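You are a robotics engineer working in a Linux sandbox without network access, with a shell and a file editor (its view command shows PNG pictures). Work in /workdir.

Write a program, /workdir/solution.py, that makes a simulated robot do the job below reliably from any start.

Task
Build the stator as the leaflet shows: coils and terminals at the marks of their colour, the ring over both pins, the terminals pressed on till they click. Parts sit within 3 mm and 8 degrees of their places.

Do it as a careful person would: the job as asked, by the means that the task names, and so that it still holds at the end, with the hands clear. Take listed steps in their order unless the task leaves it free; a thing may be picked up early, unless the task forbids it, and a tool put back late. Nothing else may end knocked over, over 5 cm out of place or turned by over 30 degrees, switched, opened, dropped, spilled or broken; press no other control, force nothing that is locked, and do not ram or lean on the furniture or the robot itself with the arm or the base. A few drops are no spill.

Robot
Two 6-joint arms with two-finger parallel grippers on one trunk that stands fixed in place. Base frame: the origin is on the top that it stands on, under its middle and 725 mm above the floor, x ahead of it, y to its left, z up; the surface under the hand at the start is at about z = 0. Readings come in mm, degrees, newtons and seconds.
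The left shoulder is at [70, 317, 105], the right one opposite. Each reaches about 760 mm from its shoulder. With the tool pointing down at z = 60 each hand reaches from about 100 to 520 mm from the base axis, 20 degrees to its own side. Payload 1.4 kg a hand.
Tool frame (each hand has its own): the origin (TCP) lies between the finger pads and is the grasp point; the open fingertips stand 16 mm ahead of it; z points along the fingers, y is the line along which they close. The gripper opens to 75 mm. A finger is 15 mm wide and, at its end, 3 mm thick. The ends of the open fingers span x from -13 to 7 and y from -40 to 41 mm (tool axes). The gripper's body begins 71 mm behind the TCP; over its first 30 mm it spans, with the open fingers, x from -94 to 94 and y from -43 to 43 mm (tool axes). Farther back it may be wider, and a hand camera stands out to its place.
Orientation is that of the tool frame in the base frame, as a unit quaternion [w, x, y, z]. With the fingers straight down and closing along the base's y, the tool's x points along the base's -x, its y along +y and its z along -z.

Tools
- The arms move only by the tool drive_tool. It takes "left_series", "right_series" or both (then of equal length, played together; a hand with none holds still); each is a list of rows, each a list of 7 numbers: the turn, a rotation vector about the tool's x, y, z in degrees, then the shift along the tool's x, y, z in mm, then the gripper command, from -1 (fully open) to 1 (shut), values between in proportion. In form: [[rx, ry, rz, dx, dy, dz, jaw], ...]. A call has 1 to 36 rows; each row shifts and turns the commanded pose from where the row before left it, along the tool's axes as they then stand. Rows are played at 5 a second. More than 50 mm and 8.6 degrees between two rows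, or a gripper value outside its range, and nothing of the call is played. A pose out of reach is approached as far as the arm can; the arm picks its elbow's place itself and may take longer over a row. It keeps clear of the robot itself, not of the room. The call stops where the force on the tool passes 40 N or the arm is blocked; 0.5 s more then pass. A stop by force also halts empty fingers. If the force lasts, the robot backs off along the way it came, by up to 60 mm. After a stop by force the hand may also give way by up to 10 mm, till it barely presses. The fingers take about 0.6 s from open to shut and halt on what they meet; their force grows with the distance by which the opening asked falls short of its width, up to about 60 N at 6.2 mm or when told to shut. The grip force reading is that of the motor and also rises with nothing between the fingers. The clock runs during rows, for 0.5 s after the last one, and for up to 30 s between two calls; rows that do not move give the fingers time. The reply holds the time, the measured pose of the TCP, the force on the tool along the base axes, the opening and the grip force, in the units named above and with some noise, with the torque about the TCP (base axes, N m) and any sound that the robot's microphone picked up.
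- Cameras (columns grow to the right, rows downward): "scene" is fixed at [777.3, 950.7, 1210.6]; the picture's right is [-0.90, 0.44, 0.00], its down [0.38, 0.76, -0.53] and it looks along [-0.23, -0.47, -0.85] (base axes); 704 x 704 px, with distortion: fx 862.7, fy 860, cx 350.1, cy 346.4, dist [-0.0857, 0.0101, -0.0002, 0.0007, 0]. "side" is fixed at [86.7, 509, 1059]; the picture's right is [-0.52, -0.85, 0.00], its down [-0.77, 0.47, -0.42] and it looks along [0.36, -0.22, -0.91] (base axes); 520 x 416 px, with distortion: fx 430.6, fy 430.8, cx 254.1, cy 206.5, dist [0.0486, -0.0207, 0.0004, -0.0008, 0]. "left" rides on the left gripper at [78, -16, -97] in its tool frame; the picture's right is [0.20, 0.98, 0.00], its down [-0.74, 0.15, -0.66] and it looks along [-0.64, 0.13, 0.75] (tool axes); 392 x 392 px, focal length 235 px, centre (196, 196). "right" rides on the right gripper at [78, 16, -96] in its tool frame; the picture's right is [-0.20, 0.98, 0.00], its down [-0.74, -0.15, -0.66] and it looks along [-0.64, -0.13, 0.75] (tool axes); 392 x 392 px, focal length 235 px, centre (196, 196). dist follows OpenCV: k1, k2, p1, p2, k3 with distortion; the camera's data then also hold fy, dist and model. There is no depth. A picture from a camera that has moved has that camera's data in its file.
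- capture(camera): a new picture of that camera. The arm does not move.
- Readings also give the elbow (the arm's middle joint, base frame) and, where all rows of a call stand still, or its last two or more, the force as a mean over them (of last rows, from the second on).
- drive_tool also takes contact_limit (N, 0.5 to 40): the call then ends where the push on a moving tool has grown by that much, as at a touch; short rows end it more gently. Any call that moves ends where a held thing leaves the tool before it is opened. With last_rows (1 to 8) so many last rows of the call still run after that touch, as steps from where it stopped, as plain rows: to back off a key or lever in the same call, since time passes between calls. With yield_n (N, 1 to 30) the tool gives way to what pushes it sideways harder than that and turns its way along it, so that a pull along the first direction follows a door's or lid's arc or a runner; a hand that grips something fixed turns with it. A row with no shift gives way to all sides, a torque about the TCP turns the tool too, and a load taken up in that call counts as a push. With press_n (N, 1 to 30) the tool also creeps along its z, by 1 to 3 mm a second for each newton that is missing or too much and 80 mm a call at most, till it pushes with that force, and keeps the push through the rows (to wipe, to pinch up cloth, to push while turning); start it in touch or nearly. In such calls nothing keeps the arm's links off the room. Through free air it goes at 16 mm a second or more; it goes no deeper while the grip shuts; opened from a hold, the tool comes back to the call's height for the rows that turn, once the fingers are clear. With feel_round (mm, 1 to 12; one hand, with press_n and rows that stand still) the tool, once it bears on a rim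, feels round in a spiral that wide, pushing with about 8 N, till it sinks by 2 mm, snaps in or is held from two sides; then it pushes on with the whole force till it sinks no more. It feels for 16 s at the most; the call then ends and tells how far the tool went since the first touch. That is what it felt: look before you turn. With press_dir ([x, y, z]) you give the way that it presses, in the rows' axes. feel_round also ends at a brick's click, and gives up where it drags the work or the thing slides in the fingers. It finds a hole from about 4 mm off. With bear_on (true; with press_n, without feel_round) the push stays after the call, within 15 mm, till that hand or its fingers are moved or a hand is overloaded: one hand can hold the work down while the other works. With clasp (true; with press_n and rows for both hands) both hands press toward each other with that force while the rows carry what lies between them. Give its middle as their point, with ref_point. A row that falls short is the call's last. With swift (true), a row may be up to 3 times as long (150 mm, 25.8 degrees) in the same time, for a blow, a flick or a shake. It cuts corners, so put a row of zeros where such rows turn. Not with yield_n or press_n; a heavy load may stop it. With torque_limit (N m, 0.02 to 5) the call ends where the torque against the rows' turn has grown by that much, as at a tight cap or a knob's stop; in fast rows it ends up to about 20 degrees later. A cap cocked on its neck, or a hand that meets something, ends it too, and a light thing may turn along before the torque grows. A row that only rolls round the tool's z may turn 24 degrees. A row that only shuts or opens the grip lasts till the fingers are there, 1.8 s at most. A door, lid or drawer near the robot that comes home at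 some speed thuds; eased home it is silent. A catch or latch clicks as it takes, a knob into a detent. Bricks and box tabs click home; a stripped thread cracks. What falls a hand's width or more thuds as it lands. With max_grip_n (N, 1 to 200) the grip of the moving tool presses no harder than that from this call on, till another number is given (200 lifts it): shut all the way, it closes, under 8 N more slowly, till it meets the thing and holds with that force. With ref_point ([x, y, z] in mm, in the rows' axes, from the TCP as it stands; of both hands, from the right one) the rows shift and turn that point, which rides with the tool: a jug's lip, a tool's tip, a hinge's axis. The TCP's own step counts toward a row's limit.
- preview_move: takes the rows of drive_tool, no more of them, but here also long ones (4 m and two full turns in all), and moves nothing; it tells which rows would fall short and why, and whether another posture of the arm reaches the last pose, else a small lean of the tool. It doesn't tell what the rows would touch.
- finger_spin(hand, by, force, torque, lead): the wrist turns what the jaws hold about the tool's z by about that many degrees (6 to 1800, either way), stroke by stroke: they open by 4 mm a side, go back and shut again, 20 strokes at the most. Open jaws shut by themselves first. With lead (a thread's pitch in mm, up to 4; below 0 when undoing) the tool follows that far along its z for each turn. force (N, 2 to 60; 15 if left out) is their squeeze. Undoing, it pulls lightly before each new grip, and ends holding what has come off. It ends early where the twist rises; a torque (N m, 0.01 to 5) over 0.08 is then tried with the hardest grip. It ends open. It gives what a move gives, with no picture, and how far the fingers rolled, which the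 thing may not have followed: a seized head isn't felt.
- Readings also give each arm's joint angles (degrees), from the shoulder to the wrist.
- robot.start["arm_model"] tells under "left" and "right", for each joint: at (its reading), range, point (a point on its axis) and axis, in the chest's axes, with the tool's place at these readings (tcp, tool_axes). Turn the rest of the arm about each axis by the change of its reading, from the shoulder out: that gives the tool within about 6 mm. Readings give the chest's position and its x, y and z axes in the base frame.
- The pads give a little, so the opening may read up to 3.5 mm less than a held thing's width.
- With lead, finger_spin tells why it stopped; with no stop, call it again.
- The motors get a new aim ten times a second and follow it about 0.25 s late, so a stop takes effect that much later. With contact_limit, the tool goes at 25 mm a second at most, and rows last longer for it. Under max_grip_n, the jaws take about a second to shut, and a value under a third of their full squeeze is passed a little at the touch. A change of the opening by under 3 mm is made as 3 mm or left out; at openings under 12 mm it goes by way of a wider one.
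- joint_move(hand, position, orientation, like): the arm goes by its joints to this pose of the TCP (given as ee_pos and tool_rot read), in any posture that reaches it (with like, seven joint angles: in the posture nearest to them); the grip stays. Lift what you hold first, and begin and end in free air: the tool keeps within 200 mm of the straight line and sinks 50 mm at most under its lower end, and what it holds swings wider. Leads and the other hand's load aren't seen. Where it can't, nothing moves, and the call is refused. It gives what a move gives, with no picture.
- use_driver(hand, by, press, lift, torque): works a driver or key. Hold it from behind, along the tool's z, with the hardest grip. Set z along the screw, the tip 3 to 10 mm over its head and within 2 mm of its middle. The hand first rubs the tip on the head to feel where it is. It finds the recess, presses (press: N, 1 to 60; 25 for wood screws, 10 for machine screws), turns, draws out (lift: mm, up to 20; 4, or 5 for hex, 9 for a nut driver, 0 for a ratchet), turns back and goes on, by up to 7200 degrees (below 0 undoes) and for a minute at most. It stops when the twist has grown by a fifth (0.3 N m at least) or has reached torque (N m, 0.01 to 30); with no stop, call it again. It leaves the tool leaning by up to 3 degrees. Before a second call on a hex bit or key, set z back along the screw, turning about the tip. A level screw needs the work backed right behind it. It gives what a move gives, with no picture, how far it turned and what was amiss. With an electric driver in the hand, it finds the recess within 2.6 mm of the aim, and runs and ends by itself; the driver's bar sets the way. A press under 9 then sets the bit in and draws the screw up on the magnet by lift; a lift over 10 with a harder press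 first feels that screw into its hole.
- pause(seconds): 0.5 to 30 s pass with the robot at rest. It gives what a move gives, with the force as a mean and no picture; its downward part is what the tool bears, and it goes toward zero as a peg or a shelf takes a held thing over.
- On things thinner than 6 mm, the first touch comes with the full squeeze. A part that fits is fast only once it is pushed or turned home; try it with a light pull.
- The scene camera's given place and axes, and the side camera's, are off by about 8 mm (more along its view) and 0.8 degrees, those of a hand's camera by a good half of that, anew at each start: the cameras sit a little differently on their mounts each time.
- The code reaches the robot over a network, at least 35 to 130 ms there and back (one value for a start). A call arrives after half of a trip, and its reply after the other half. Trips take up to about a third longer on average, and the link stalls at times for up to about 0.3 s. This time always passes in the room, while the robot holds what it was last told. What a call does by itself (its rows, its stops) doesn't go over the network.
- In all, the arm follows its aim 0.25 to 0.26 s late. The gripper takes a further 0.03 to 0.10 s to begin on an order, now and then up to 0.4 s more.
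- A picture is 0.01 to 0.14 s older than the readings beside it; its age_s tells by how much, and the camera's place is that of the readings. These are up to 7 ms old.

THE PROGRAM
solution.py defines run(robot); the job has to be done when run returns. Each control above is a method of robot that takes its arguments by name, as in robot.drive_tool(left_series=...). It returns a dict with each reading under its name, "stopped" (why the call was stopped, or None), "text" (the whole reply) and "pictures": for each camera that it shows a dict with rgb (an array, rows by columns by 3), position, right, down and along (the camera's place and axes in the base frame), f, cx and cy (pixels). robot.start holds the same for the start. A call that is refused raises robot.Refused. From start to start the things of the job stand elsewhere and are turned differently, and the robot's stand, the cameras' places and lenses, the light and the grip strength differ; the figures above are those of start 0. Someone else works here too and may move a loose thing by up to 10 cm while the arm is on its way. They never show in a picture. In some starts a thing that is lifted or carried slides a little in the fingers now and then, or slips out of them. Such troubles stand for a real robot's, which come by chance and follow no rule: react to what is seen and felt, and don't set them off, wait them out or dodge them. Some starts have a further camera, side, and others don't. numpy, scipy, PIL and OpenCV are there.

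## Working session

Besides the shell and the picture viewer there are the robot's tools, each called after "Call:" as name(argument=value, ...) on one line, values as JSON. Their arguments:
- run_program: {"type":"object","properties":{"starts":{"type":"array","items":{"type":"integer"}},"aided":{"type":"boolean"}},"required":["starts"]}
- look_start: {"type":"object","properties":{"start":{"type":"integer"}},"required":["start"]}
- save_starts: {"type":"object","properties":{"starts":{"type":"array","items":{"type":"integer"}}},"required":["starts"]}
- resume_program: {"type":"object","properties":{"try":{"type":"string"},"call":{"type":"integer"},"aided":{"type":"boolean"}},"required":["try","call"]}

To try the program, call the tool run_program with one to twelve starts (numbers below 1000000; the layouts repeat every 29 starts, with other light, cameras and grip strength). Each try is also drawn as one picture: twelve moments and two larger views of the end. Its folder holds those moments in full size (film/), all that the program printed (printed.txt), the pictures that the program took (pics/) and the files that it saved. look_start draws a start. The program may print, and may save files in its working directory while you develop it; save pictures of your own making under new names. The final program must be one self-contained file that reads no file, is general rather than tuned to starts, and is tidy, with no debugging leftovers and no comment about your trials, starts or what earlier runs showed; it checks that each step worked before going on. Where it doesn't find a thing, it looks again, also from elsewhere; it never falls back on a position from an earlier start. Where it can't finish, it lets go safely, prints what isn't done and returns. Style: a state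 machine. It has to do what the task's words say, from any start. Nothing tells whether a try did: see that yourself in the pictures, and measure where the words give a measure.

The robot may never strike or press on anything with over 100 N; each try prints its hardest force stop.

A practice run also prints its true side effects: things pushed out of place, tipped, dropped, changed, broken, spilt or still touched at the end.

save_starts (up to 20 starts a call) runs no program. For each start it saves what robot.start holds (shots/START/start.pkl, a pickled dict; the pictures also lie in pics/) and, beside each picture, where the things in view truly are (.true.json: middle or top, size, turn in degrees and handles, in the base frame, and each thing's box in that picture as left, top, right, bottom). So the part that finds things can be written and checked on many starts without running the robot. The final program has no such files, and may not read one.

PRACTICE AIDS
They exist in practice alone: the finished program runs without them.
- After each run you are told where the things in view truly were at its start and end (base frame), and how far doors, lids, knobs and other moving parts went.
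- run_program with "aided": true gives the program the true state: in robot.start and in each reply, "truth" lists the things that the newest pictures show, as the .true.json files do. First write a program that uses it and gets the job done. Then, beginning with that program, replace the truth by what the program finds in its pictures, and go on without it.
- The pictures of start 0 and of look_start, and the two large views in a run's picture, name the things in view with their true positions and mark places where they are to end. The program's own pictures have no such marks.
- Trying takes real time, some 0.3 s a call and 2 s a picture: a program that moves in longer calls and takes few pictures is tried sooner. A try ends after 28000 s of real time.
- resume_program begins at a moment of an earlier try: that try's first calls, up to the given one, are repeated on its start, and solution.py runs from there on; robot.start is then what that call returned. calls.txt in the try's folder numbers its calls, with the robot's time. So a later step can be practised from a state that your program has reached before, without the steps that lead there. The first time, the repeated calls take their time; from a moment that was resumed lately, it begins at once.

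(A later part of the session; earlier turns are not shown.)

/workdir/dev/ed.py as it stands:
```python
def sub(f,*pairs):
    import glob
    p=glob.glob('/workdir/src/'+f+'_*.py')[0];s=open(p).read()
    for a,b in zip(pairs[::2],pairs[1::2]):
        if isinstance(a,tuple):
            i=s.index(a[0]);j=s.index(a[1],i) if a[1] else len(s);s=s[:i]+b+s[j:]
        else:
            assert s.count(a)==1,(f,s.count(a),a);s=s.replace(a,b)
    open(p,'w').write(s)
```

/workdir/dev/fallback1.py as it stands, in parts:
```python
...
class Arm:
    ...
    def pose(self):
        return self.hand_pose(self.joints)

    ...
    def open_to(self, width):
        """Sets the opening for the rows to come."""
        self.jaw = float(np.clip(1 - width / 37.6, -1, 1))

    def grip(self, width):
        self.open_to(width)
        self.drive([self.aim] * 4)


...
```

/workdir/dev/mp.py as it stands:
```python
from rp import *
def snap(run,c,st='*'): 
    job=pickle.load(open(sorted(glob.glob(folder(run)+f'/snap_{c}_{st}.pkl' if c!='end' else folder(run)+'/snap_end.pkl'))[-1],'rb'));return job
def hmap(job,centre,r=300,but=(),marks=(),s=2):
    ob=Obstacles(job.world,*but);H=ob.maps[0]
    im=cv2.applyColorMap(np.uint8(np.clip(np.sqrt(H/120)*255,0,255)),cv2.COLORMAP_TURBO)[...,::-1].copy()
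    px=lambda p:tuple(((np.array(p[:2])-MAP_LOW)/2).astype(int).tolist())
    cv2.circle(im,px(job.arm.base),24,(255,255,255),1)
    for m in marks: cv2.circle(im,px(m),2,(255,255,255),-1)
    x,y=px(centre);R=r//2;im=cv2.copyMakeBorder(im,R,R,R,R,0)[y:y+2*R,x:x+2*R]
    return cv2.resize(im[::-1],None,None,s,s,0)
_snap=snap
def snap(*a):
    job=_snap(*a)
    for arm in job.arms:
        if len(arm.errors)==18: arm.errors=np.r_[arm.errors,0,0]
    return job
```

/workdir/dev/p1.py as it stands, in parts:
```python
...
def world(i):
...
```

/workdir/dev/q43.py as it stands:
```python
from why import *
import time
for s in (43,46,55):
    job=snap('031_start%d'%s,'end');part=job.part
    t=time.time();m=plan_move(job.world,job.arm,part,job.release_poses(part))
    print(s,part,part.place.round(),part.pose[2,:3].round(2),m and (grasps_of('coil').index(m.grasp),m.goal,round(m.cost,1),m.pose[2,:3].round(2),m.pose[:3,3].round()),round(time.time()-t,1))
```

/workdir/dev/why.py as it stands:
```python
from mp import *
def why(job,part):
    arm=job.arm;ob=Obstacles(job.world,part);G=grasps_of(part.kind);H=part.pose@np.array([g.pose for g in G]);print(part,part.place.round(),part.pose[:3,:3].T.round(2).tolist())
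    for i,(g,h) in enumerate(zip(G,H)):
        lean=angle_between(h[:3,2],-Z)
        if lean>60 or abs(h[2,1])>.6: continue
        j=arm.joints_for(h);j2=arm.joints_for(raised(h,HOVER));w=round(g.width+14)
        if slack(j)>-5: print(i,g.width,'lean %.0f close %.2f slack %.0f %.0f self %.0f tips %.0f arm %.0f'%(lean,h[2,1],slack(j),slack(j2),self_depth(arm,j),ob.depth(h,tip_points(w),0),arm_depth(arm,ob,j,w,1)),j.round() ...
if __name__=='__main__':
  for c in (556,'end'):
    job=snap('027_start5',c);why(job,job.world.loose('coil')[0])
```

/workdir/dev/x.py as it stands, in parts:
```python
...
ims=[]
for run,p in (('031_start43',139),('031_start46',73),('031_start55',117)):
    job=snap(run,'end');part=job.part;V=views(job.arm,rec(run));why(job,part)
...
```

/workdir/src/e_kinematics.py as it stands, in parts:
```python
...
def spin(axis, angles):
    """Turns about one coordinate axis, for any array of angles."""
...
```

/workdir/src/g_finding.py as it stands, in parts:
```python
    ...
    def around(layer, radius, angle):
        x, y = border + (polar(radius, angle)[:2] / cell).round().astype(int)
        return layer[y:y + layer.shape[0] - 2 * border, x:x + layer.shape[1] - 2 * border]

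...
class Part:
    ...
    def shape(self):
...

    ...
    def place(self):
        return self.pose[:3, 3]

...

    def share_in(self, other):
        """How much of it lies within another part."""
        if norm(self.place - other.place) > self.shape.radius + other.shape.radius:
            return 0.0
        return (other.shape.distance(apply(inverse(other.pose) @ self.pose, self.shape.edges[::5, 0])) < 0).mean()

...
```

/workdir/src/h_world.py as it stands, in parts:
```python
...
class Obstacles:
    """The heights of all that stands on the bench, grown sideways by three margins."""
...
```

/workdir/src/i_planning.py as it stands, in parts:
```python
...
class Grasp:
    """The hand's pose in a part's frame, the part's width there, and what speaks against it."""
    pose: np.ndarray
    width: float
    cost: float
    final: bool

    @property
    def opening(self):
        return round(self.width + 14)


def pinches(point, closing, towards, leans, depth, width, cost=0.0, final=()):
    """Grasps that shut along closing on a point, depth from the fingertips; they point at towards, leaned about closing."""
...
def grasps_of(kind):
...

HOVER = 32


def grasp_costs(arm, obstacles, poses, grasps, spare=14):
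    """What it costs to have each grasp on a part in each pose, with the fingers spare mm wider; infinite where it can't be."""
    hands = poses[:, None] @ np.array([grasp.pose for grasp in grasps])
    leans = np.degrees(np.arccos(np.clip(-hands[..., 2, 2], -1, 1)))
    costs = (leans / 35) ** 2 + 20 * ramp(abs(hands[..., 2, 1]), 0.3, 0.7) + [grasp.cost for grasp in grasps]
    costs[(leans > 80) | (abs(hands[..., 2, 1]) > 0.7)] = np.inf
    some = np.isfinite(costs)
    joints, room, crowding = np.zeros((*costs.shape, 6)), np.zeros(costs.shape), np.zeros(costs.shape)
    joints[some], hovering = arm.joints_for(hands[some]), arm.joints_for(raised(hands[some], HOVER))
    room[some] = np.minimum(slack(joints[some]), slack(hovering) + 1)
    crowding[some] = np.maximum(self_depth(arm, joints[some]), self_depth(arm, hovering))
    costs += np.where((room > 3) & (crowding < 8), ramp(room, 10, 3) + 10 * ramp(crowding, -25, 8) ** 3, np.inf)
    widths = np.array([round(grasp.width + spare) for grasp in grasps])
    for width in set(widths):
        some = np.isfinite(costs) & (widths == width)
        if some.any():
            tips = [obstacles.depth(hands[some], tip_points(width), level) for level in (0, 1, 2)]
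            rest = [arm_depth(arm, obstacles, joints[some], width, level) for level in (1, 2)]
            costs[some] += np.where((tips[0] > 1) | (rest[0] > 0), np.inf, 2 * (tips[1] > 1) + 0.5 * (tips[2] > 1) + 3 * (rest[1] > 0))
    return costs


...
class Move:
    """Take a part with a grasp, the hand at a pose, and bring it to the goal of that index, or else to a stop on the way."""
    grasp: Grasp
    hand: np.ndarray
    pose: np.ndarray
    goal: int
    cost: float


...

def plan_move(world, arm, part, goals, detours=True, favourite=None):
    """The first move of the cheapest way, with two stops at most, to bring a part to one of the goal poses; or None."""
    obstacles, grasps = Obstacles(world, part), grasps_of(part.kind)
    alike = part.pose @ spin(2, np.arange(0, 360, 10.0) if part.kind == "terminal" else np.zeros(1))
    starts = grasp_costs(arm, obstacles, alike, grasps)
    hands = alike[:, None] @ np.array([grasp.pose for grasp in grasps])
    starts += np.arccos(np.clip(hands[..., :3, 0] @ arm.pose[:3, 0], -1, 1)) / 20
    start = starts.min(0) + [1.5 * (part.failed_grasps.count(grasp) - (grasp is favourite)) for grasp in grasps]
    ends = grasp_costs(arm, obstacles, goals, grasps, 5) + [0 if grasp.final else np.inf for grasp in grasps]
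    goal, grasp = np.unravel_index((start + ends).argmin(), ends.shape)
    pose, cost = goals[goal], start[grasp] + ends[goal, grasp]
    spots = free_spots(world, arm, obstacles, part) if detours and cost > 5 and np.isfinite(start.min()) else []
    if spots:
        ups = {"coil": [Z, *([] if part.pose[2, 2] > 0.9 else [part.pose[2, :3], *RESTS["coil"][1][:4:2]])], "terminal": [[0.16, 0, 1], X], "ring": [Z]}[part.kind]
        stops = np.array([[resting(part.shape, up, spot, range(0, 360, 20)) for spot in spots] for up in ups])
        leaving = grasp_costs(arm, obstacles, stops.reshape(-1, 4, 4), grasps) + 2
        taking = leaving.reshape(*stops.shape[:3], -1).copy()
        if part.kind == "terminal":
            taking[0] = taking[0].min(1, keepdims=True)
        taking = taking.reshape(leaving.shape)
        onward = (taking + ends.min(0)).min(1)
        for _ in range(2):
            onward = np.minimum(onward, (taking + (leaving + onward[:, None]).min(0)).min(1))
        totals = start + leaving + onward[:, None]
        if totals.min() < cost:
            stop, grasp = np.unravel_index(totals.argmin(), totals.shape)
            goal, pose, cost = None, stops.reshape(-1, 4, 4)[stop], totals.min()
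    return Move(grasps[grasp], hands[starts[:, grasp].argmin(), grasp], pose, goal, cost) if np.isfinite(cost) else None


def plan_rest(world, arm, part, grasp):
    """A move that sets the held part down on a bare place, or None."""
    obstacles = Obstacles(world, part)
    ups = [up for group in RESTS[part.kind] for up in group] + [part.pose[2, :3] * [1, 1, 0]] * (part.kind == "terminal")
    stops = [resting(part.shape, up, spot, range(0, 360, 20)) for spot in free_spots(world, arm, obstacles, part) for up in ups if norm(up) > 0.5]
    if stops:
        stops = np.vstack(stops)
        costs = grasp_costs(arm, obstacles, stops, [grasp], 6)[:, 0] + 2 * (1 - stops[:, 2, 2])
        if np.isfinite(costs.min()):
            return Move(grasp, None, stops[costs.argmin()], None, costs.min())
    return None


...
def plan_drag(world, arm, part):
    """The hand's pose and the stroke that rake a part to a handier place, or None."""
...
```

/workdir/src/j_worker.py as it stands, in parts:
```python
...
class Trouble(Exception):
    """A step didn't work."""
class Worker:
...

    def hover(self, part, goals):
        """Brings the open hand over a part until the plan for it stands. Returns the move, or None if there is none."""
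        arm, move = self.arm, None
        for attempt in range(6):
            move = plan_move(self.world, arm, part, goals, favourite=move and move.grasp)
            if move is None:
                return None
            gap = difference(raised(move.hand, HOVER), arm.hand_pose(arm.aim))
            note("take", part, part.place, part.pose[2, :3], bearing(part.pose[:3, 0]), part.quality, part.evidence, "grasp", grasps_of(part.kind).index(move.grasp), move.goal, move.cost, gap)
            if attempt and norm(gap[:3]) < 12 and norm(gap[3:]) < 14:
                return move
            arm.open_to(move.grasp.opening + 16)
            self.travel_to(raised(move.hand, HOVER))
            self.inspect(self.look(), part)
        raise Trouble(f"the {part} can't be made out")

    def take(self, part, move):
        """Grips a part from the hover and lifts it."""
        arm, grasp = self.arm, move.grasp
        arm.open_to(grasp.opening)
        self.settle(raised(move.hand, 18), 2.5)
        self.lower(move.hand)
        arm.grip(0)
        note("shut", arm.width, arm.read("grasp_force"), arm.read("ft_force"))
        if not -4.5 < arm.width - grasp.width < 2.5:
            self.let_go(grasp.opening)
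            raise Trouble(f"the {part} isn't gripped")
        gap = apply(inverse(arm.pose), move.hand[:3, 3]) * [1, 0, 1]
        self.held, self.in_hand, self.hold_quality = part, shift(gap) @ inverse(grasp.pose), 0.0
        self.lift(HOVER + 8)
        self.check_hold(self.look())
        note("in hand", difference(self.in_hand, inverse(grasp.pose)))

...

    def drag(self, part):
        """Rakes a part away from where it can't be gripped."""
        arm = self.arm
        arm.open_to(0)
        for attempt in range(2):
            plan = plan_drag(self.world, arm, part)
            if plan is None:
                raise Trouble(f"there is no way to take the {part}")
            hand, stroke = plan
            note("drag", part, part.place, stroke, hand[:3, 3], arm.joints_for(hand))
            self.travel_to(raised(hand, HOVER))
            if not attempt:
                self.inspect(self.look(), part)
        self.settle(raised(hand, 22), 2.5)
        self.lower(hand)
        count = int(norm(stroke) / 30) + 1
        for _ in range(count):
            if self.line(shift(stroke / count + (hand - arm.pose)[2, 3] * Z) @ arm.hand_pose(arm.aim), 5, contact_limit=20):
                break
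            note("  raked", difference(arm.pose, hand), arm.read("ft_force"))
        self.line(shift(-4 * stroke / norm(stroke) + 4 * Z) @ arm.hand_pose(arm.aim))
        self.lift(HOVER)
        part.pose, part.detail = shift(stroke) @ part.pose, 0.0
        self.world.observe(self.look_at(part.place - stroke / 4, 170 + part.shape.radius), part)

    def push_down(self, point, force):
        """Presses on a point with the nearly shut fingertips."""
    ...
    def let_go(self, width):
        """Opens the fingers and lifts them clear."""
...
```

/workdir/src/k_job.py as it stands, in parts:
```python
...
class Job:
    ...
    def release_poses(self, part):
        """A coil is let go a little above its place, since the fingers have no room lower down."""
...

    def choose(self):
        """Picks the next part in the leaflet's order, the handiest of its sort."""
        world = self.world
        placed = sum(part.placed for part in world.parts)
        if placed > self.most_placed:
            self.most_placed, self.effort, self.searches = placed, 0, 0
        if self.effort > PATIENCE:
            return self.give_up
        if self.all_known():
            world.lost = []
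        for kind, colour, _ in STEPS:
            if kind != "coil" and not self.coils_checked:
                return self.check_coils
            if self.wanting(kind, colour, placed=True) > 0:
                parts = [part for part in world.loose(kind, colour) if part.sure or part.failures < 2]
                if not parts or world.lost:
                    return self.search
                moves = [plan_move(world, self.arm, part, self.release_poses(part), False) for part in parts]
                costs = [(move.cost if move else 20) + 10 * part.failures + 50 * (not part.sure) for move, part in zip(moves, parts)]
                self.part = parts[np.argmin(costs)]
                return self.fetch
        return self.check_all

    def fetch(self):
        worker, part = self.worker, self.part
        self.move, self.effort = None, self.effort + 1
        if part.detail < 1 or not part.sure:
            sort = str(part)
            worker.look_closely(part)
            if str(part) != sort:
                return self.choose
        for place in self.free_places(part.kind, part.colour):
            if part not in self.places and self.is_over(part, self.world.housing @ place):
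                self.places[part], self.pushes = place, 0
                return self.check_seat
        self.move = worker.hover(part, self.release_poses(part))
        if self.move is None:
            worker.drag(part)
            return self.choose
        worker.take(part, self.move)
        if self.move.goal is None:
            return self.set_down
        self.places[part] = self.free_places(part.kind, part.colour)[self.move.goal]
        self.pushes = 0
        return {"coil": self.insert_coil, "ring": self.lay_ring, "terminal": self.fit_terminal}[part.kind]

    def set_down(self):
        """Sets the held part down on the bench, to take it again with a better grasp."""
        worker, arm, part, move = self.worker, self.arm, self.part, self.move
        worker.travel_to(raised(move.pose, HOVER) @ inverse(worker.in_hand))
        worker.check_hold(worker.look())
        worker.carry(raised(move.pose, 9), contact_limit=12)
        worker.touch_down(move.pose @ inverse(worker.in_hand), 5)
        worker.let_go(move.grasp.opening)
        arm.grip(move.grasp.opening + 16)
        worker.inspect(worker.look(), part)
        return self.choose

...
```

```bash
cd /workdir/dev; python3 - <<'E'
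from ed import sub
sub('i','''[part.pose[2, :3], *RESTS["coil"][1][:4:2]])]''','''[part.pose[2, :3], *RESTS["coil"][1][:4]])]''',
'''    """Take a part with a grasp, the hand at a pose, and bring it to the goal of that index, or else to a stop on the way."""
    grasp: Grasp
    hand: np.ndarray
    pose: np.ndarray
    goal: int
    cost: float
''','''    """Bring a part with a grasp to a pose: the goal of that index, or else a stop on the way. The open hand starts at a pose."""
    grasp: Grasp
    pose: np.ndarray
    goal: int
    cost: float
    hand: np.ndarray = None
    opening: float = 0.0
''',
('def plan_move(','    ends = grasp_costs'),'''def plan_move(world, arm, part, goals, direct=True, detours=True, favourite=None):
    """The first move of the cheapest way, with three stops at most, to bring a part to one of the goal poses; or None."""
    obstacles, grasps = Obstacles(world, part), grasps_of(part.kind)
    alike = part.pose @ spin(2, np.arange(0, 360, 10.0) if part.kind == "terminal" else np.zeros(1))
    hands = alike[:, None] @ np.array([grasp.pose for grasp in grasps])
    wide, narrow = (grasp_costs(arm, obstacles, alike, grasps, spare) for spare in (SPARE, SPARE / 2))
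    starts = np.minimum(wide, narrow + 6) + np.arccos(np.clip(hands[..., :3, 0] @ arm.pose[:3, 0], -1, 1)) / 20
    start = starts.min(0) + [1.5 * (part.failed_grasps.count(grasp) - (grasp is favourite)) for grasp in grasps]
''',
'''    pose, cost = goals[goal], start[grasp] + ends[goal, grasp]
''','''    pose, cost = goals[goal], start[grasp] + ends[goal, grasp] if direct else np.inf
''',
'''    return Move(grasps[grasp], hands[starts[:, grasp].argmin(), grasp], pose, goal, cost) if np.isfinite(cost) else None
''','''    chosen = starts[:, grasp].argmin(), grasp
    opening = grasps[grasp].width + (SPARE if wide[chosen] < narrow[chosen] + 6 else SPARE / 2)
    return Move(grasps[grasp], pose, goal, cost, hands[chosen], opening) if np.isfinite(cost) else None
''',
'Move(grasp, None, stops[costs.argmin()], None, costs.min())','Move(grasp, stops[costs.argmin()], None, costs.min())',
'''
    @property
    def opening(self):
        return round(self.width + 14)
''','',
'''HOVER = 32
''','''# How high the hand hovers over a grasp, and by how much it is wider than the part there.
HOVER, SPARE = 32, 14
''',
'grasps, spare=14)','grasps, spare=SPARE)')
sub('j','def hover(self, part, goals):','def hover(self, part, goals, direct=True):',
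'goals, favourite=move','goals, direct, favourite=move',
'arm.open_to(move.grasp.opening + 16)','arm.open_to(move.grasp.width + SPARE + 16)',
'arm.open_to(grasp.opening)','arm.open_to(move.opening)',
'self.let_go(grasp.opening)','self.let_go(move.opening)',
('    def drag(self, part):','            hand, stroke = plan'),'''    def drag(self, part):
        """Rakes a part away from where it can't be gripped. Returns whether there was a way to."""
        arm = self.arm
        for attempt in range(2):
            plan = plan_drag(self.world, arm, part)
            if plan is None:
                return False
            arm.open_to(0)
''',
'''170 + part.shape.radius), part)
''','''170 + part.shape.radius), part)
        return True
''')
sub('k','self.release_poses(part), False)','self.release_poses(part), detours=False)',
'''        if self.move is None:
            worker.drag(part)
            return self.choose
        worker.take(part, self.move)
        if self.move.goal is None:
''','''        return self.pick_up if self.move else self.make_room

    def make_room(self):
        """Rakes a part that can't be gripped to a handier place, or takes a neighbour out of the way."""
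        worker, stuck = self.worker, self.part
        loose = [part for part in self.world.parts if part.sure and not part.placed and part is not stuck]
        neighbours = sorted((part for part in loose if part.gap_to(stuck) < 35), key=stuck.gap_to)
        if (stuck.failures % 2 == 0 or not neighbours) and worker.drag(stuck):
            return self.choose
        for self.part in neighbours:
            self.move = worker.hover(self.part, self.release_poses(self.part), direct=False)
            if self.move:
                return self.pick_up
            if worker.drag(self.part):
                return self.choose
        self.part = stuck
        raise Trouble(f"there is no way to take the {stuck}")

    def pick_up(self):
        part = self.part
        self.worker.take(part, self.move)
        if self.move.goal is None:
''',
'''        worker.let_go(move.grasp.opening)
        arm.grip(move.grasp.opening + 16)
''','''        worker.let_go(move.grasp.width + SPARE)
        arm.grip(move.grasp.width + SPARE + 16)
''')
sub('g','''    def share_in(self, other):''','''    def gap_to(self, other):
        return norm(self.place - other.place) - self.shape.radius - other.shape.radius

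    def share_in(self, other):''',
'if norm(self.place - other.place) > self.shape.radius + other.shape.radius:','if self.gap_to(other) > 0:')
E
python3 q43.py; cat > q47.py <<'E'
from why import *
job=snap('031_start46','end');stuck=job.part
for p in job.world.parts:
    if not p.placed and p is not stuck and p.gap_to(stuck)<35:
        m=plan_move(job.world,job.arm,p,job.release_poses(p),False)
        print(p,p.place.round(),p.sure,round(p.gap_to(stuck)),m and (grasps_of('coil').index(m.grasp),m.goal,round(m.cost,1),m.pose[2,:3].round(2),m.pose[:3,3].round(),m.opening))
        job.world.parts=[q for q in job.world.parts if q is not p]
        m=plan_move(job.world,job.arm,stuck,job.release_poses(stuck));print('  then',m and (grasps_of('coil').index(m.grasp),m.goal,round(m.cost,1)))
E
python3 q47.py
```

```text
43 blue coil [299.  93.  18.] [-1.   -0.    0.01] (127, None, np.float64(15.0), array([0., 0., 1.]), array([292., 396.,  26.])) 1.2
46 red coil [ 294. -442.   22.] [0.35 0.88 0.33] (147, None, np.float64(31.5), array([ 0.26,  0.97, -0.  ]), array([ 100., -620.,   13.])) 1.0
55 yellow coil [200.  51.  32.] [-0.41 -0.21 -0.89] (101, None, np.float64(24.4), array([ 0.26, -0.97, -0.  ]), array([260., 316.,  13.])) 1.0
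blue coil [ 258. -439.   25.] True -25 (13, None, np.float64(23.9), array([0., 0., 1.]), array([ 100., -620.,   26.]), 32.6)
  then (0, None, np.float64(15.4))
yellow coil [ 218. -439.   24.] True 14 (30, None, np.float64(7.5), array([0., 0., 1.]), array([ 100., -620.,   26.]), 42.8)
  then (0, None, np.float64(12.4))
```

```bash
cd /workdir/dev; python3 - <<'E'
from ed import sub
sub('i','pinches([-2, 0, 0], Z, X, around[::2], 3, 51, 3)','pinches([3.1, 0, 0], Z, X, around[::2], 3, 51, 3)')
E
python3 q43.py; cat st.py lg; cd ..; cp dev/torture.py solution.py
```

```text
43 blue coil [299.  93.  18.] [-1.   -0.    0.01] (127, None, np.float64(15.0), array([0., 0., 1.]), array([292., 396.,  26.])) 1.2
46 red coil [ 294. -442.   22.] [0.35 0.88 0.33] (147, None, np.float64(27.5), array([ 0.26,  0.97, -0.  ]), array([ 100., -620.,   13.])) 0.9
55 yellow coil [200.  51.  32.] [-0.41 -0.21 -0.89] (101, None, np.float64(24.4), array([ 0.26, -0.97, -0.  ]), array([260., 316.,  13.])) 0.9
"""st.py RUN : short account of each start"""
import sys,glob,re
for d in sorted(glob.glob(f'/workdir/runs/{sys.argv[1]}*')) if len(sys.argv)==2 else [x for a in sys.argv[1:] for x in glob.glob(f'/workdir/runs/{a}*')]:
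    try: T=open(d+'/log.txt').read()
    except OSError: continue
    L=T.splitlines();c=lambda k:sum(k in l for l in L)
    print('==',d.split('/')[-1],L[-1][:70],'| fetch',c('STATE fetch'),'set_down',c('STATE set_down'),'drag',c('raked'),'felt',c('] felt'),'surveys',c('] survey'),'push',c('STATE push_home'),'barred',c('barred'))
    for l in L:
        if re.search(r'PRINT|Error|passed its limit|blocked|out of reach',l): print('  ',l[:150].replace('PRINT ','').replace('STOPPED ',''))
#!/bin/bash
# lg RUN from to [exclude]
awk -F'[][ ]' -v a=$2 -v b=$3 '$2>=a && $2<=b' /workdir/runs/$1*/log.txt | grep -v -E "${4:-settle|lower|STATE fetch|] housing}" | sed 's/stopped in row/row/; s/: the force on the tool changed by as much as was asked; the commanded pose now l[ie]*//' | cut -c1-170
```

Call:
run_program(starts=[43,46,55,33], aided=true)

```text
start 43: the program ran to its end; ended at 1627 s after 1136 calls; force stops 0; side effects: none; picture: runs/032_start43/film.png
truly, at the start (base frame, mm): red coil middle [516.0, 390.0, 31.0], turned -135.0 degrees; red coil middle [356.0, 20.0, 26.0], turned 10.0 degrees; yellow coil middle [466.0, 341.0, 31.0], turned -135.0 degrees; yellow coil middle [182.0, 133.0, 31.0], turned -135.0 degrees; blue coil middle [481.0, 425.0, 31.0], turned -135.0 degrees; blue coil middle [203.0, 12.0, 31.0], turned -135.0 degrees; red coil middle [133.0, 83.0, 31.0], turned -135.0 degrees; red coil middle [431.0, 376.0, 31.0], turned -135.0 degrees; yellow coil middle [168.0, 48.0, 31.0], turned -135.0 degrees; yellow coil middle [616.0, 417.0, 26.0], turned -65.0 degrees; blue coil middle [217.0, 97.0, 31.0], turned -135.0 degrees; blue coil middle [545.0, 289.0, 27.0], turned 120.0 degrees; connection ring middle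 [742.0, 509.0, 13.0], turned -170.0 degrees; red terminal middle [-50.0, 193.0, 8.0], turned 133.0 degrees; yellow terminal middle [57.0, 86.0, 14.0], turned -128.0 degrees; blue terminal middle [276.0, -49.0, 8.0], turned -34.0 degrees
truly, at the end (base frame, mm): red coil middle [354.0, 147.0, 46.0], turned -104.0 degrees; red coil middle [381.0, 248.0, 46.0], turned 73.0 degrees; yellow coil middle [331.0, 235.0, 46.0], turned 135.0 degrees; yellow coil middle [404.0, 161.0, 46.0], turned -44.0 degrees; blue coil middle [418.0, 211.0, 46.0], turned 16.0 degrees; blue coil middle [317.0, 184.0, 46.0], turned -165.0 degrees; red coil middle [330.0, 161.0, 46.0], turned -135.0 degrees; red coil middle [404.0, 235.0, 46.0], turned 43.0 degrees; yellow coil middle [381.0, 147.0, 46.0], turned -75.0 degrees; yellow coil middle [354.0, 249.0, 46.0], turned 105.0 degrees; blue coil middle [317.0, 211.0, 46.0], turned 165.0 degrees; blue coil middle [418.0, 184.0, 46.0], turned -14.0 degrees; connection ring middle [373.0, 203.0, 84.0], turned -135.0 degrees; red terminal middle [364.0, 249.0, 99.0], turned 93.0 degrees; yellow terminal middle [332.0, 234.0, 99.0], turned 20.0 degrees; blue terminal middle [317.0, 202.0, 99.0], turned -58.0 degrees

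start 46: the program ran to its end; ended at 1474 s after 1089 calls; force stops 0; side effects: none; picture: runs/032_start46/film.png
truly, at the start (base frame, mm): red coil middle [285.0, -58.0, 31.0], turned -90.0 degrees; red coil middle [338.0, -489.0, 31.0], turned -91.0 degrees; yellow coil middle [285.0, -128.0, 31.0], turned -90.0 degrees; yellow coil middle [228.0, -437.0, 23.0], turned -91.0 degrees; blue coil middle [235.0, -58.0, 31.0], turned -90.0 degrees; blue coil middle [337.0, -559.0, 31.0], turned -91.0 degrees; red coil middle [49.0, -504.0, 26.0], turned 138.0 degrees; red coil middle [159.0, -246.0, 26.0], turned 60.0 degrees; yellow coil middle [246.0, -635.0, 18.0], turned -145.0 degrees; yellow coil middle [410.0, -80.0, 26.0], turned 50.0 degrees; blue coil middle [278.0, -436.0, 23.0], turned -88.0 degrees; blue coil middle [423.0, -149.0, 26.0], turned 96.0 degrees; connection ring middle [234.0, 99.0, 13.0], turned -143.0 degrees; red terminal middle [313.0, -714.0, 8.0], turned 38.0 degrees; yellow terminal middle [147.0, -643.0, 8.0], turned 67.0 degrees; blue terminal middle [443.0, -613.0, 8.0], turned 25.0 degrees
truly, at the end (base frame, mm): red coil middle [319.0, -248.0, 46.0], turned 89.0 degrees; red coil middle [346.0, -346.0, 46.0], turned -60.0 degrees; yellow coil middle [275.0, -274.0, 46.0], turned 150.0 degrees; yellow coil middle [373.0, -300.0, 46.0], turned 0.0 degrees; blue coil middle [275.0, -327.0, 46.0], turned -150.0 degrees; blue coil middle [294.0, -346.0, 46.0], turned -119.0 degrees; red coil middle [320.0, -353.0, 46.0], turned -90.0 degrees; red coil middle [294.0, -255.0, 46.0], turned 120.0 degrees; yellow coil middle [366.0, -326.0, 46.0], turned -30.0 degrees; yellow coil middle [267.0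, -301.0, 46.0], turned 179.0 degrees; blue coil middle [366.0, -274.0, 46.0], turned 31.0 degrees; blue coil middle [346.0, -254.0, 46.0], turned 59.0 degrees; connection ring middle [320.0, -294.0, 84.0], turned -90.0 degrees; red terminal middle [281.0, -268.0, 99.0], turned 112.0 degrees; yellow terminal middle [269.0, -301.0, 99.0], turned 161.0 degrees; blue terminal middle [281.0, -334.0, 99.0], turned -94.0 degrees

start 55: the program ran to its end; ended at 1586 s after 1189 calls; force stops 0; side effects: none; picture: runs/032_start55/film.png
truly, at the start (base frame, mm): red coil middle [496.0, 402.0, 31.0], turned -133.0 degrees; red coil middle [321.0, 60.0, 27.0], turned 151.0 degrees; yellow coil middle [448.0, 351.0, 31.0], turned -133.0 degrees; yellow coil middle [196.0, 131.0, 31.0], turned -135.0 degrees; blue coil middle [459.0, 436.0, 31.0], turned -133.0 degrees; blue coil middle [281.0, -30.0, 26.0], turned 174.0 degrees; red coil middle [146.0, 82.0, 31.0], turned -135.0 degrees; red coil middle [381.0, 422.0, 26.0], turned 42.0 degrees; yellow coil middle [182.0, 46.0, 31.0], turned -135.0 degrees; yellow coil middle [586.0, 301.0, 26.0], turned 50.0 degrees; blue coil middle [231.0, 96.0, 31.0], turned -135.0 degrees; blue coil middle [584.0, 213.0, 26.0], turned 173.0 degrees; connection ring middle [586.0, 575.0, 13.0], turned 76.0 degrees; red terminal middle [107.0, 184.0, 8.0], turned -113.0 degrees; yellow terminal middle [80.0, -1.0, 8.0], turned -66.0 degrees; blue terminal middle [200.0, -134.0, 8.0], turned -2.0 degrees
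truly, at the end (base frame, mm): red coil middle [330.0, 161.0, 46.0], turned -135.0 degrees; red coil middle [405.0, 235.0, 46.0], turned 45.0 degrees; yellow coil middle [405.0, 161.0, 46.0], turned -46.0 degrees; yellow coil middle [331.0, 236.0, 46.0], turned 135.0 degrees; blue coil middle [317.0, 184.0, 46.0], turned -166.0 degrees; blue coil middle [418.0, 211.0, 46.0], turned 15.0 degrees; red coil middle [354.0, 147.0, 46.0], turned -105.0 degrees; red coil middle [381.0, 249.0, 46.0], turned 75.0 degrees; yellow coil middle [381.0, 147.0, 46.0], turned -74.0 degrees; yellow coil middle [354.0, 249.0, 46.0], turned 104.0 degrees; blue coil middle [317.0, 212.0, 46.0], turned 166.0 degrees; blue coil middle [418.0, 185.0, 46.0], turned -15.0 degrees; connection ring middle [373.0, 203.0, 84.0], turned -135.0 degrees; red terminal middle [364.0, 248.0, 99.0], turned 98.0 degrees; yellow terminal middle [332.0, 234.0, 99.0], turned -41.0 degrees; blue terminal middle [317.0, 202.0, 99.0], turned -129.0 degrees

start 33: the program ran to its end; ended at 1816 s after 1342 calls; force stops 0; side effects: none; picture: runs/032_start33/film.png
truly, at the start (base frame, mm): red coil middle [285.0, -58.0, 31.0], turned -90.0 degrees; red coil middle [492.0, -419.0, 26.0], turned -75.0 degrees; yellow coil middle [285.0, -128.0, 31.0], turned -90.0 degrees; yellow coil middle [181.0, -485.0, 31.0], turned -95.0 degrees; blue coil middle [235.0, -58.0, 31.0], turned -90.0 degrees; blue coil middle [391.0, -468.0, 26.0], turned 146.0 degrees; red coil middle [175.0, -554.0, 31.0], turned -95.0 degrees; red coil middle [235.0, -128.0, 31.0], turned -90.0 degrees; yellow coil middle [225.0, -559.0, 31.0], turned -95.0 degrees; yellow coil middle [448.0,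 -12.0, 26.0], turned 140.0 degrees; blue coil middle [231.0, -489.0, 31.0], turned -95.0 degrees; blue coil middle [335.0, -128.0, 31.0], turned -90.0 degrees; connection ring middle [293.0, 140.0, 13.0], turned -156.0 degrees; red terminal middle [142.0, -654.0, 8.0], turned -10.0 degrees; yellow terminal middle [360.0, -562.0, 8.0], turned 55.0 degrees; blue terminal middle [370.0, -619.0, 8.0], turned -126.0 degrees
truly, at the end (base frame, mm): red coil middle [320.0, -353.0, 46.0], turned -90.0 degrees; red coil middle [294.0, -254.0, 46.0], turned 120.0 degrees; yellow coil middle [268.0, -300.0, 46.0], turned 180.0 degrees; yellow coil middle [373.0, -300.0, 46.0], turned 0.0 degrees; blue coil middle [347.0, -255.0, 46.0], turned 61.0 degrees; blue coil middle [365.0, -274.0, 46.0], turned 30.0 degrees; red coil middle [319.0, -247.0, 46.0], turned 89.0 degrees; red coil middle [347.0, -345.0, 46.0], turned -60.0 degrees; yellow coil middle [274.0, -274.0, 46.0], turned 150.0 degrees; yellow coil middle [365.0, -326.0, 46.0], turned -30.0 degrees; blue coil middle [274.0, -327.0, 46.0], turned -150.0 degrees; blue coil middle [294.0, -346.0, 46.0], turned -120.0 degrees; connection ring middle [320.0, -293.0, 84.0], turned -90.0 degrees; red terminal middle [281.0, -267.0, 99.0], turned 144.0 degrees; yellow terminal middle [269.0, -300.0, 99.0], turned 112.0 degrees; blue terminal middle [281.0, -332.0, 99.0], turned -40.0 degrees
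```

```bash
cd /workdir/dev; python3 st.py 032
```

```text
== 032_start33 [1342 1816s p225] end real 1373 cpu 372 | fetch 51 set_down 14 drag 0 felt 0 surveys 9 push 0 barred 1
   [278 404s p58] Trouble: the red coil isn't gripped.
   [296 435s p60] Trouble: the red coil isn't gripped.
   [314 458s p62] Trouble: the red coil isn't gripped.
   [332 479s p64] Trouble: the red coil isn't gripped.
   [350 504s p66] Trouble: the red coil isn't gripped.
   [368 532s p68] Trouble: the red coil isn't gripped.
   [386 555s p70] Trouble: the red coil isn't gripped.
   [407 586s p73] Trouble: the red coil isn't gripped.
   [425 607s p75] Trouble: the red coil isn't gripped.
   [446 638s p78] Trouble: the red coil isn't gripped.
   [464 660s p80] Trouble: the red coil isn't gripped.
   [620 871s p107] Trouble: the yellow coil has slipped out.
   [671 933s p116] Trouble: the yellow coil isn't gripped.
   [689 958s p118] Trouble: the yellow coil isn't gripped.
   [707 984s p120] Trouble: the yellow coil isn't gripped.
   [725 1014s p122] Trouble: the yellow coil isn't gripped.
   [743 1034s p124] Trouble: the yellow coil isn't gripped.
   [818 1135s p136] Trouble: the yellow coil meets its neighbour.
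   [1051 1431s p172] Trouble: the blue coil has slipped out.
   [1057 1437s p173] Trouble: the blue coil isn't where it was.
   [1062 1447s p174] Trouble: the blue coil isn't where it was.
   [1067 1461s p175] Trouble: the blue coil isn't where it was.
   [1072 1473s p176] Trouble: the blue coil isn't where it was.
== 032_start43 [1136 1627s p197] end real 1286 cpu 315 | fetch 35 set_down 14 drag 7 felt 1 surveys 10 push 0 barred 0
   [306 486s p64] Trouble: there is no way to take the red coil.
   [347 542s p68] Trouble: the red coil isn't gripped.
   [509 769s p94] Trouble: the yellow coil has slipped out.
== 032_start46 [1089 1474s p191] end real 1182 cpu 288 | fetch 33 set_down 13 drag 0 felt 1 surveys 8 push 0 barred 0
   [326 487s p68] Trouble: the red coil isn't gripped.
   [344 510s p70] Trouble: the red coil isn't gripped.
   [362 534s p72] Trouble: the red coil isn't gripped.
   [380 556s p74] Trouble: the red coil isn't gripped.
== 032_start55 [1189 1586s p213] end real 1320 cpu 335 | fetch 35 set_down 17 drag 0 felt 0 surveys 4 push 0 barred 0
   [168 261s p38] Trouble: the red coil has slipped out.
```

```bash
cd /workdir/dev; ./lg 032_start33 255 520 'settle|STATE|] housing|opened|lifted' | cut -c1-200 | head -120
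```

```text
[255 374s p55] hold 198.20 [ 0.   0.  -0.2 -0.  -0.2 -0.4] 17.80
[259 380s p56] hold 179.68 [ 0.1  0.   0.  -0.1  0.3  0. ] 17.80
[259 380s p56] lined up [ 0.4  0.1 36.   0.2 -0.3  0.1]
[261 383s p56] in [-0.9 -1.   5.2 -0.5  0.1 -0.3]
[265 386s p57] MEASURE red coil [-0.2 -0.2  0.2 -0.1 -0.4  0.4] [112, 111, 32, 17, 0, 0]
[265 386s p57] take red coil [ 294.2 -491.8   23.5] [-1. -0. -0.] -134.15 96.96 0.00 grasp 120 None 18.50 [ -17.2 -231.7  -32.3   -0.5    0.3  -33.8]
[269 391s p58] take red coil [ 294.7 -493.    22.5] [-1. -0. -0.] -131.66 62.04 0.00 grasp 120 None 16.97 [ 0.4 -1.4 -1.   0.3 -0.4  0.3]
[273 399s p58]   lower [-0.4  0.1  2.7] [-1.9  1.   0.3]
[274 400s p58]   lower [ 1.3 -0.7 -0.5] [0.  0.3 0.6]
[275 401s p58] shut 22.40 51.1 [ 1.5 -0.1  1.6]
[278 404s p58] PRINT Trouble: the red coil isn't gripped.
[284 412s p59] take red coil [ 294.  -493.2   24. ] [-1.  -0.1 -0. ] -98.11 111.24 0.00 grasp 118 None 18.49 [  9.8  21.9 -25.7 -42.  -14.1 136.4]
[287 422s p60] take red coil [ 295.1 -492.9   23. ] [-1. -0. -0.] -96.59 78.37 0.00 grasp 118 None 16.86 [ 1.1 -0.1 -0.9  0.7 -0.2  0.6]
[291 429s p60]   lower [ 0.3 -0.8  1.9] [-1.5  2.3  0. ]
[292 430s p60]   lower [ 0.5  1.  -0.3] [ 0.9 -3.2  0. ]
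[293 432s p60] shut 22.40 51. [ 0.5 -0.1  1.5]
[296 435s p60] PRINT Trouble: the red coil isn't gripped.
[302 441s p61] take red coil [ 294.4 -493.4   25.2] [-1.  -0.1 -0. ] -95.27 92.87 0.00 grasp 122 None 18.75 [-11.7 -15.1 -25.7  -9.6 -10.9 -69.3]
[305 446s p62] take red coil [ 293.8 -492.8   23. ] [-1. -0. -0.] -159.58 127.41 0.00 grasp 122 None 18.30 [-0.4 -2.5 -2.1  7.4  0.4  0.2]
[309 452s p62]   lower [ 1.1 -0.9  2.3] [-0.4  0.8  0.2]
[310 453s p62]   lower [-0.3 -0.4 -0.4] [ 1.7 -1.3  0.5]
[311 454s p62] shut 22.70 51.2 [ 0.8 -0.4  2.6]
[314 458s p62] PRINT Trouble: the red coil isn't gripped.
[320 462s p63] take red coil [ 294.9 -493.8   23.7] [-1. -0. -0.] -110.70 131.02 0.00 grasp 120 None 20.04 [  6.3   5.3 -29.3  -2.2  -0.6 -71.2]
[323 467s p64] take red coil [ 294.5 -493.7   22.9] [-1.  -0.1 -0. ] -113.08 57.52 0.00 grasp 120 None 18.48 [-0.2  0.5 -0.8 -1.   0.5 -0.2]
[327 473s p64]   lower [ 1.  -0.4  2.8] [-0.3 -0.5 -0.1]
[328 474s p64]   lower [-0.1  0.  -0.1] [ 0.3 -0.5  1.3]
[329 476s p64] shut 21.90 50.5 [ 1.2 -1.4  1.9]
[332 479s p64] PRINT Trouble: the red coil isn't gripped.
[338 484s p65] take red coil [ 294.2 -493.1   23.4] [-1. -0. -0.] -115.65 54.33 0.00 grasp 116 None 20.03 [-17.4 -18.5 -27.5  15.6 -46.9 -36.4]
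[341 489s p66] take red coil [ 293.7 -492.7   23.8] [-1. -0. -0.] -103.58 44.48 0.00 grasp 116 None 18.45 [-0.6  0.6  0.4 -0.5 -0.4 -0.1]
[345 498s p66]   lower [ 0.3 -0.4  2. ] [-0.2  0.3 -0.4]
[346 499s p66]   lower [-0.2  0.2  0. ] [-0.5  0.1  0.4]
[347 500s p66] shut 22.40 51. [ 0.1 -0.4  0.3]
[350 504s p66] PRINT Trouble: the red coil isn't gripped.
[356 511s p67] take red coil [ 294.1 -493.4   24.1] [-1.  -0.1  0. ] -90.67 119.53 0.00 grasp 118 None 20.49 [ 10.7  21.7 -27.  -42.9 -12.8 135.2]
[359 520s p68] take red coil [ 295.2 -493.2   23.2] [-1.  -0.1  0. ] -91.29 67.21 0.00 grasp 118 None 18.36 [ 1.1 -0.1 -0.8  0.7  0.1  0.6]
[363 526s p68]   lower [ 0.9 -0.5  2.3] [ 0.4 -0.7  1.5]
[364 527s p68]   lower [-0.1 -0.7 -0. ] [-1.6 -0.3 -0.2]
[365 528s p68] shut 22.40 51.2 [ 0.1 -1.1  1.1]
[368 532s p68] PRINT Trouble: the red coil isn't gripped.
[374 537s p69] take red coil [ 295.3 -493.3   24. ] [-1.  -0.1 -0. ] -101.34 58.65 0.00 grasp 122 None 20.56 [ -8.6 -19.5 -26.6   2.9  -3.4 -41.3]
[377 541s p70] take red coil [ 293.5 -493.5   23.2] [-1.  -0.1 -0. ] -114.83 86.29 0.00 grasp 122 None 19.63 [-1.5 -0.4 -0.9  0.1  0.7 -0.7]
[381 549s p70]   lower [ 0.2 -0.3  2.8] [ 0.1 -0.5  1. ]
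[382 550s p70]   lower [ 0.3 -0.1 -0.9] [-0.2 -0.8  0.3]
[383 551s p70] shut 22.70 50.5 [0.4 0.7 1.3]
[386 555s p70] PRINT Trouble: the red coil isn't gripped.
[387 555s p70] STOPPED a posture is barred [ 0.1  1.2 -1.3]
[391 560s p71] take red coil [ 294.2 -493.7   24.2] [-1.  -0.1  0. ] -95.45 97.02 0.00 grasp 134 None 20.60 [ 14.   20.9 -40.6 -23.9  -7.4 137.6]
[394 568s p72] take red coil [ 295.4 -493.5   23. ] [-1.  -0.1 -0. ] -106.29 58.47 0.00 grasp 116 None 21.48 [ -4.    1.5  12.3  -2.6 -29.1   2.1]
[397 572s p73] take red coil [ 294.6 -493.3   23. ] [-1. -0. -0.] -100.22 68.21 0.00 grasp 116 None 19.95 [-1.  -0.4 -0.   1.4 -0.7  0.3]
[401 580s p73]   lower [ 0.5 -0.4  3.3] [ 0.5 -1.4  1. ]
[402 580s p73]   lower [-0.1  0.1 -1.3] [ 0.3 -0.9  0.5]
[403 581s p73]   lower [-0.3  0.1 -1.2] [-0.6 -0.2  0. ]
[404 583s p73] shut 23.20 50.3 [-0.5  0.8  0.5]
[407 586s p73] PRINT Trouble: the red coil isn't gripped.
[413 592s p74] take red coil [ 294.2 -493.1   23.8] [-1.  -0.1 -0. ] -108.91 60.70 0.00 grasp 120 None 21.51 [-11.9 -19.1 -26.1   7.1 -17.8 -40.4]
[416 596s p75] take red coil [ 294.8 -494.1   23. ] [-1.  -0.1 -0. ] -107.61 58.86 0.00 grasp 120 None 19.98 [ 0.6 -0.7 -0.8 -0.7  0.1 -0.3]
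[420 602s p75]   lower [ 0.7 -0.6  2.9] [ 0.3 -0.9 -0.6]
[421 602s p75]   lower [ 0.3 -0.7 -0.3] [-0.3 -0.3 -0.1]
[422 604s p75] shut 22.10 50.6 [1.1 0.1 1. ]
[425 607s p75] PRINT Trouble: the red coil isn't gripped.
[431 614s p76] take red coil [ 294.2 -493.6   24.7] [-1.  -0.1  0. ] -87.53 112.66 0.00 grasp 134 None 20.58 [ 12.6  21.5 -39.9 -24.5  -8.  137.7]
[434 622s p77] take red coil [ 295.2 -493.5   23.3] [-1.  -0.1 -0. ] -98.27 69.04 0.00 grasp 118 None 21.89 [ -1.6   1.3  13.   -1.1 -14.1   1.4]
[437 626s p78] take red coil [ 294.2 -493.9   23.7] [-1.  -0.1 -0. ] -98.35 74.97 0.00 grasp 118 None 20.37 [-0.9 -0.5  0.4  0.3 -0.1 -0.4]
[441 632s p78]   lower [-0.8  0.   2.9] [0.4 0.  0.6]
[442 633s p78]   lower [ 1.2 -0.2 -0.5] [ 1.2 -0.4  1.6]
[443 635s p78] shut 21.90 50.8 [0.3 1.5 1.6]
[446 638s p78] PRINT Trouble: the red coil isn't gripped.
[452 644s p79] take red coil [ 294.6 -493.1   24. ] [-1.  -0.1  0. ] -90.07 50.58 0.00 grasp 120 None 23.05 [-13.8 -14.7 -26.9   1.3 -23.6 -69.3]
[455 649s p80] take red coil [ 294.5 -493.8   23. ] [-1.  -0.1 -0. ] -106.43 68.48 0.00 grasp 120 None 21.48 [ 0.5 -1.3 -1.   1.3  1.  -0.5]
[459 655s p80]   lower [ 0.2 -0.7  2.9] [-1.   1.7  0.3]
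[460 656s p80]   lower [ 1.   0.8 -0.4] [ 1.5 -1.9  1.6]
[461 657s p80] shut 22.10 50.7 [ 1.  -1.1  2.1]
[464 660s p80] PRINT Trouble: the red coil isn't gripped.
[470 667s p81] take red coil [ 294.2 -493.3   24.2] [-1.  -0.1 -0. ] -96.18 98.48 0.00 grasp 134 None 22.57 [ -4.   -4.6 -43.4  -2.    3.5 108.6]
[473 673s p82] take red coil [ 295.2 -493.2   22.9] [-1.  -0.1 -0. ] -107.55 73.08 0.00 grasp 134 None 20.98 [ 1.1  0.1 -1.3  0.1  0.7  0.4]
[477 679s p82]   lower [ 0.8 -0.6  3.2] [ 1.2 -0.9  0. ]
[478 680s p82]   lower [-0.2  0.3 -0.5] [-0.1  0.   0.3]
[479 681s p82] shut 30.20 51.3 [ 0.4 -0.2  2.2]
[482 683s p83] hold 60.87 [-0.4  0.4  5.   1.3  0.3 -0.1] 27.50
[482 683s p83] in hand [-0.4  0.4  4.4  1.3  0.3 -0.1]
[486 690s p84] hold 73.07 [ 0.8  0.1 -0.9  0.5  1.2  0.5] 27.50
[489 694s p84] STOPPED row 5 (right hand) [-0.2 -0.3 -0.4]
[489 694s p84]   down True [-1.8  0.2  0.7  0.3 -0.2 -0.2]
[494 699s p85] take red coil [ 192.3 -690.9   17.3] [-1. -0. -0.] 8.29 76.97 0.00 grasp 85 None 10.21 [-14.3   0.2 -15.5 -68.5   2.1 164.7]
[498 709s p86] take red coil [ 193.9 -691.2   17.4] [-1. -0.  0.] 117.52 118.09 0.00 grasp 85 None 8.47 [ 1.5 -0.4  0.5 -0.1  1.8  0.6]
[501 716s p86]   lower [-0.  -1.5  4. ] [ 0.3 -0.4  0.9]
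[502 717s p86]   lower [0.1 0.3 0.5] [-0.7 -1.   2.9]
[503 718s p86] shut 31.60 51. [-0.5 -2.1  2.1]
[506 720s p87] hold 133.19 [ 0.2  0.2 -0.2  1.   1.  -1. ] 31.60
[506 720s p87] in hand [ 1.   0.2 -0.2  1.   1.  -1. ]
[510 728s p88] hold 96.50 [-1.4 -0.1  1.4 -0.3 -0.9 -0.2] 31.60
[513 731s p88]   down False [-1.4 -0.9 -2.1 -0.2  0.8 -0.3]
[518 736s p89] take red coil [ 264.7 -700.3   25.8] [-0. -0.  1.] -0.45 74.09 0.00 grasp 10 0 0.77 [ -8.3   1.7  25.3 -42.9  44.7  83.4]
```

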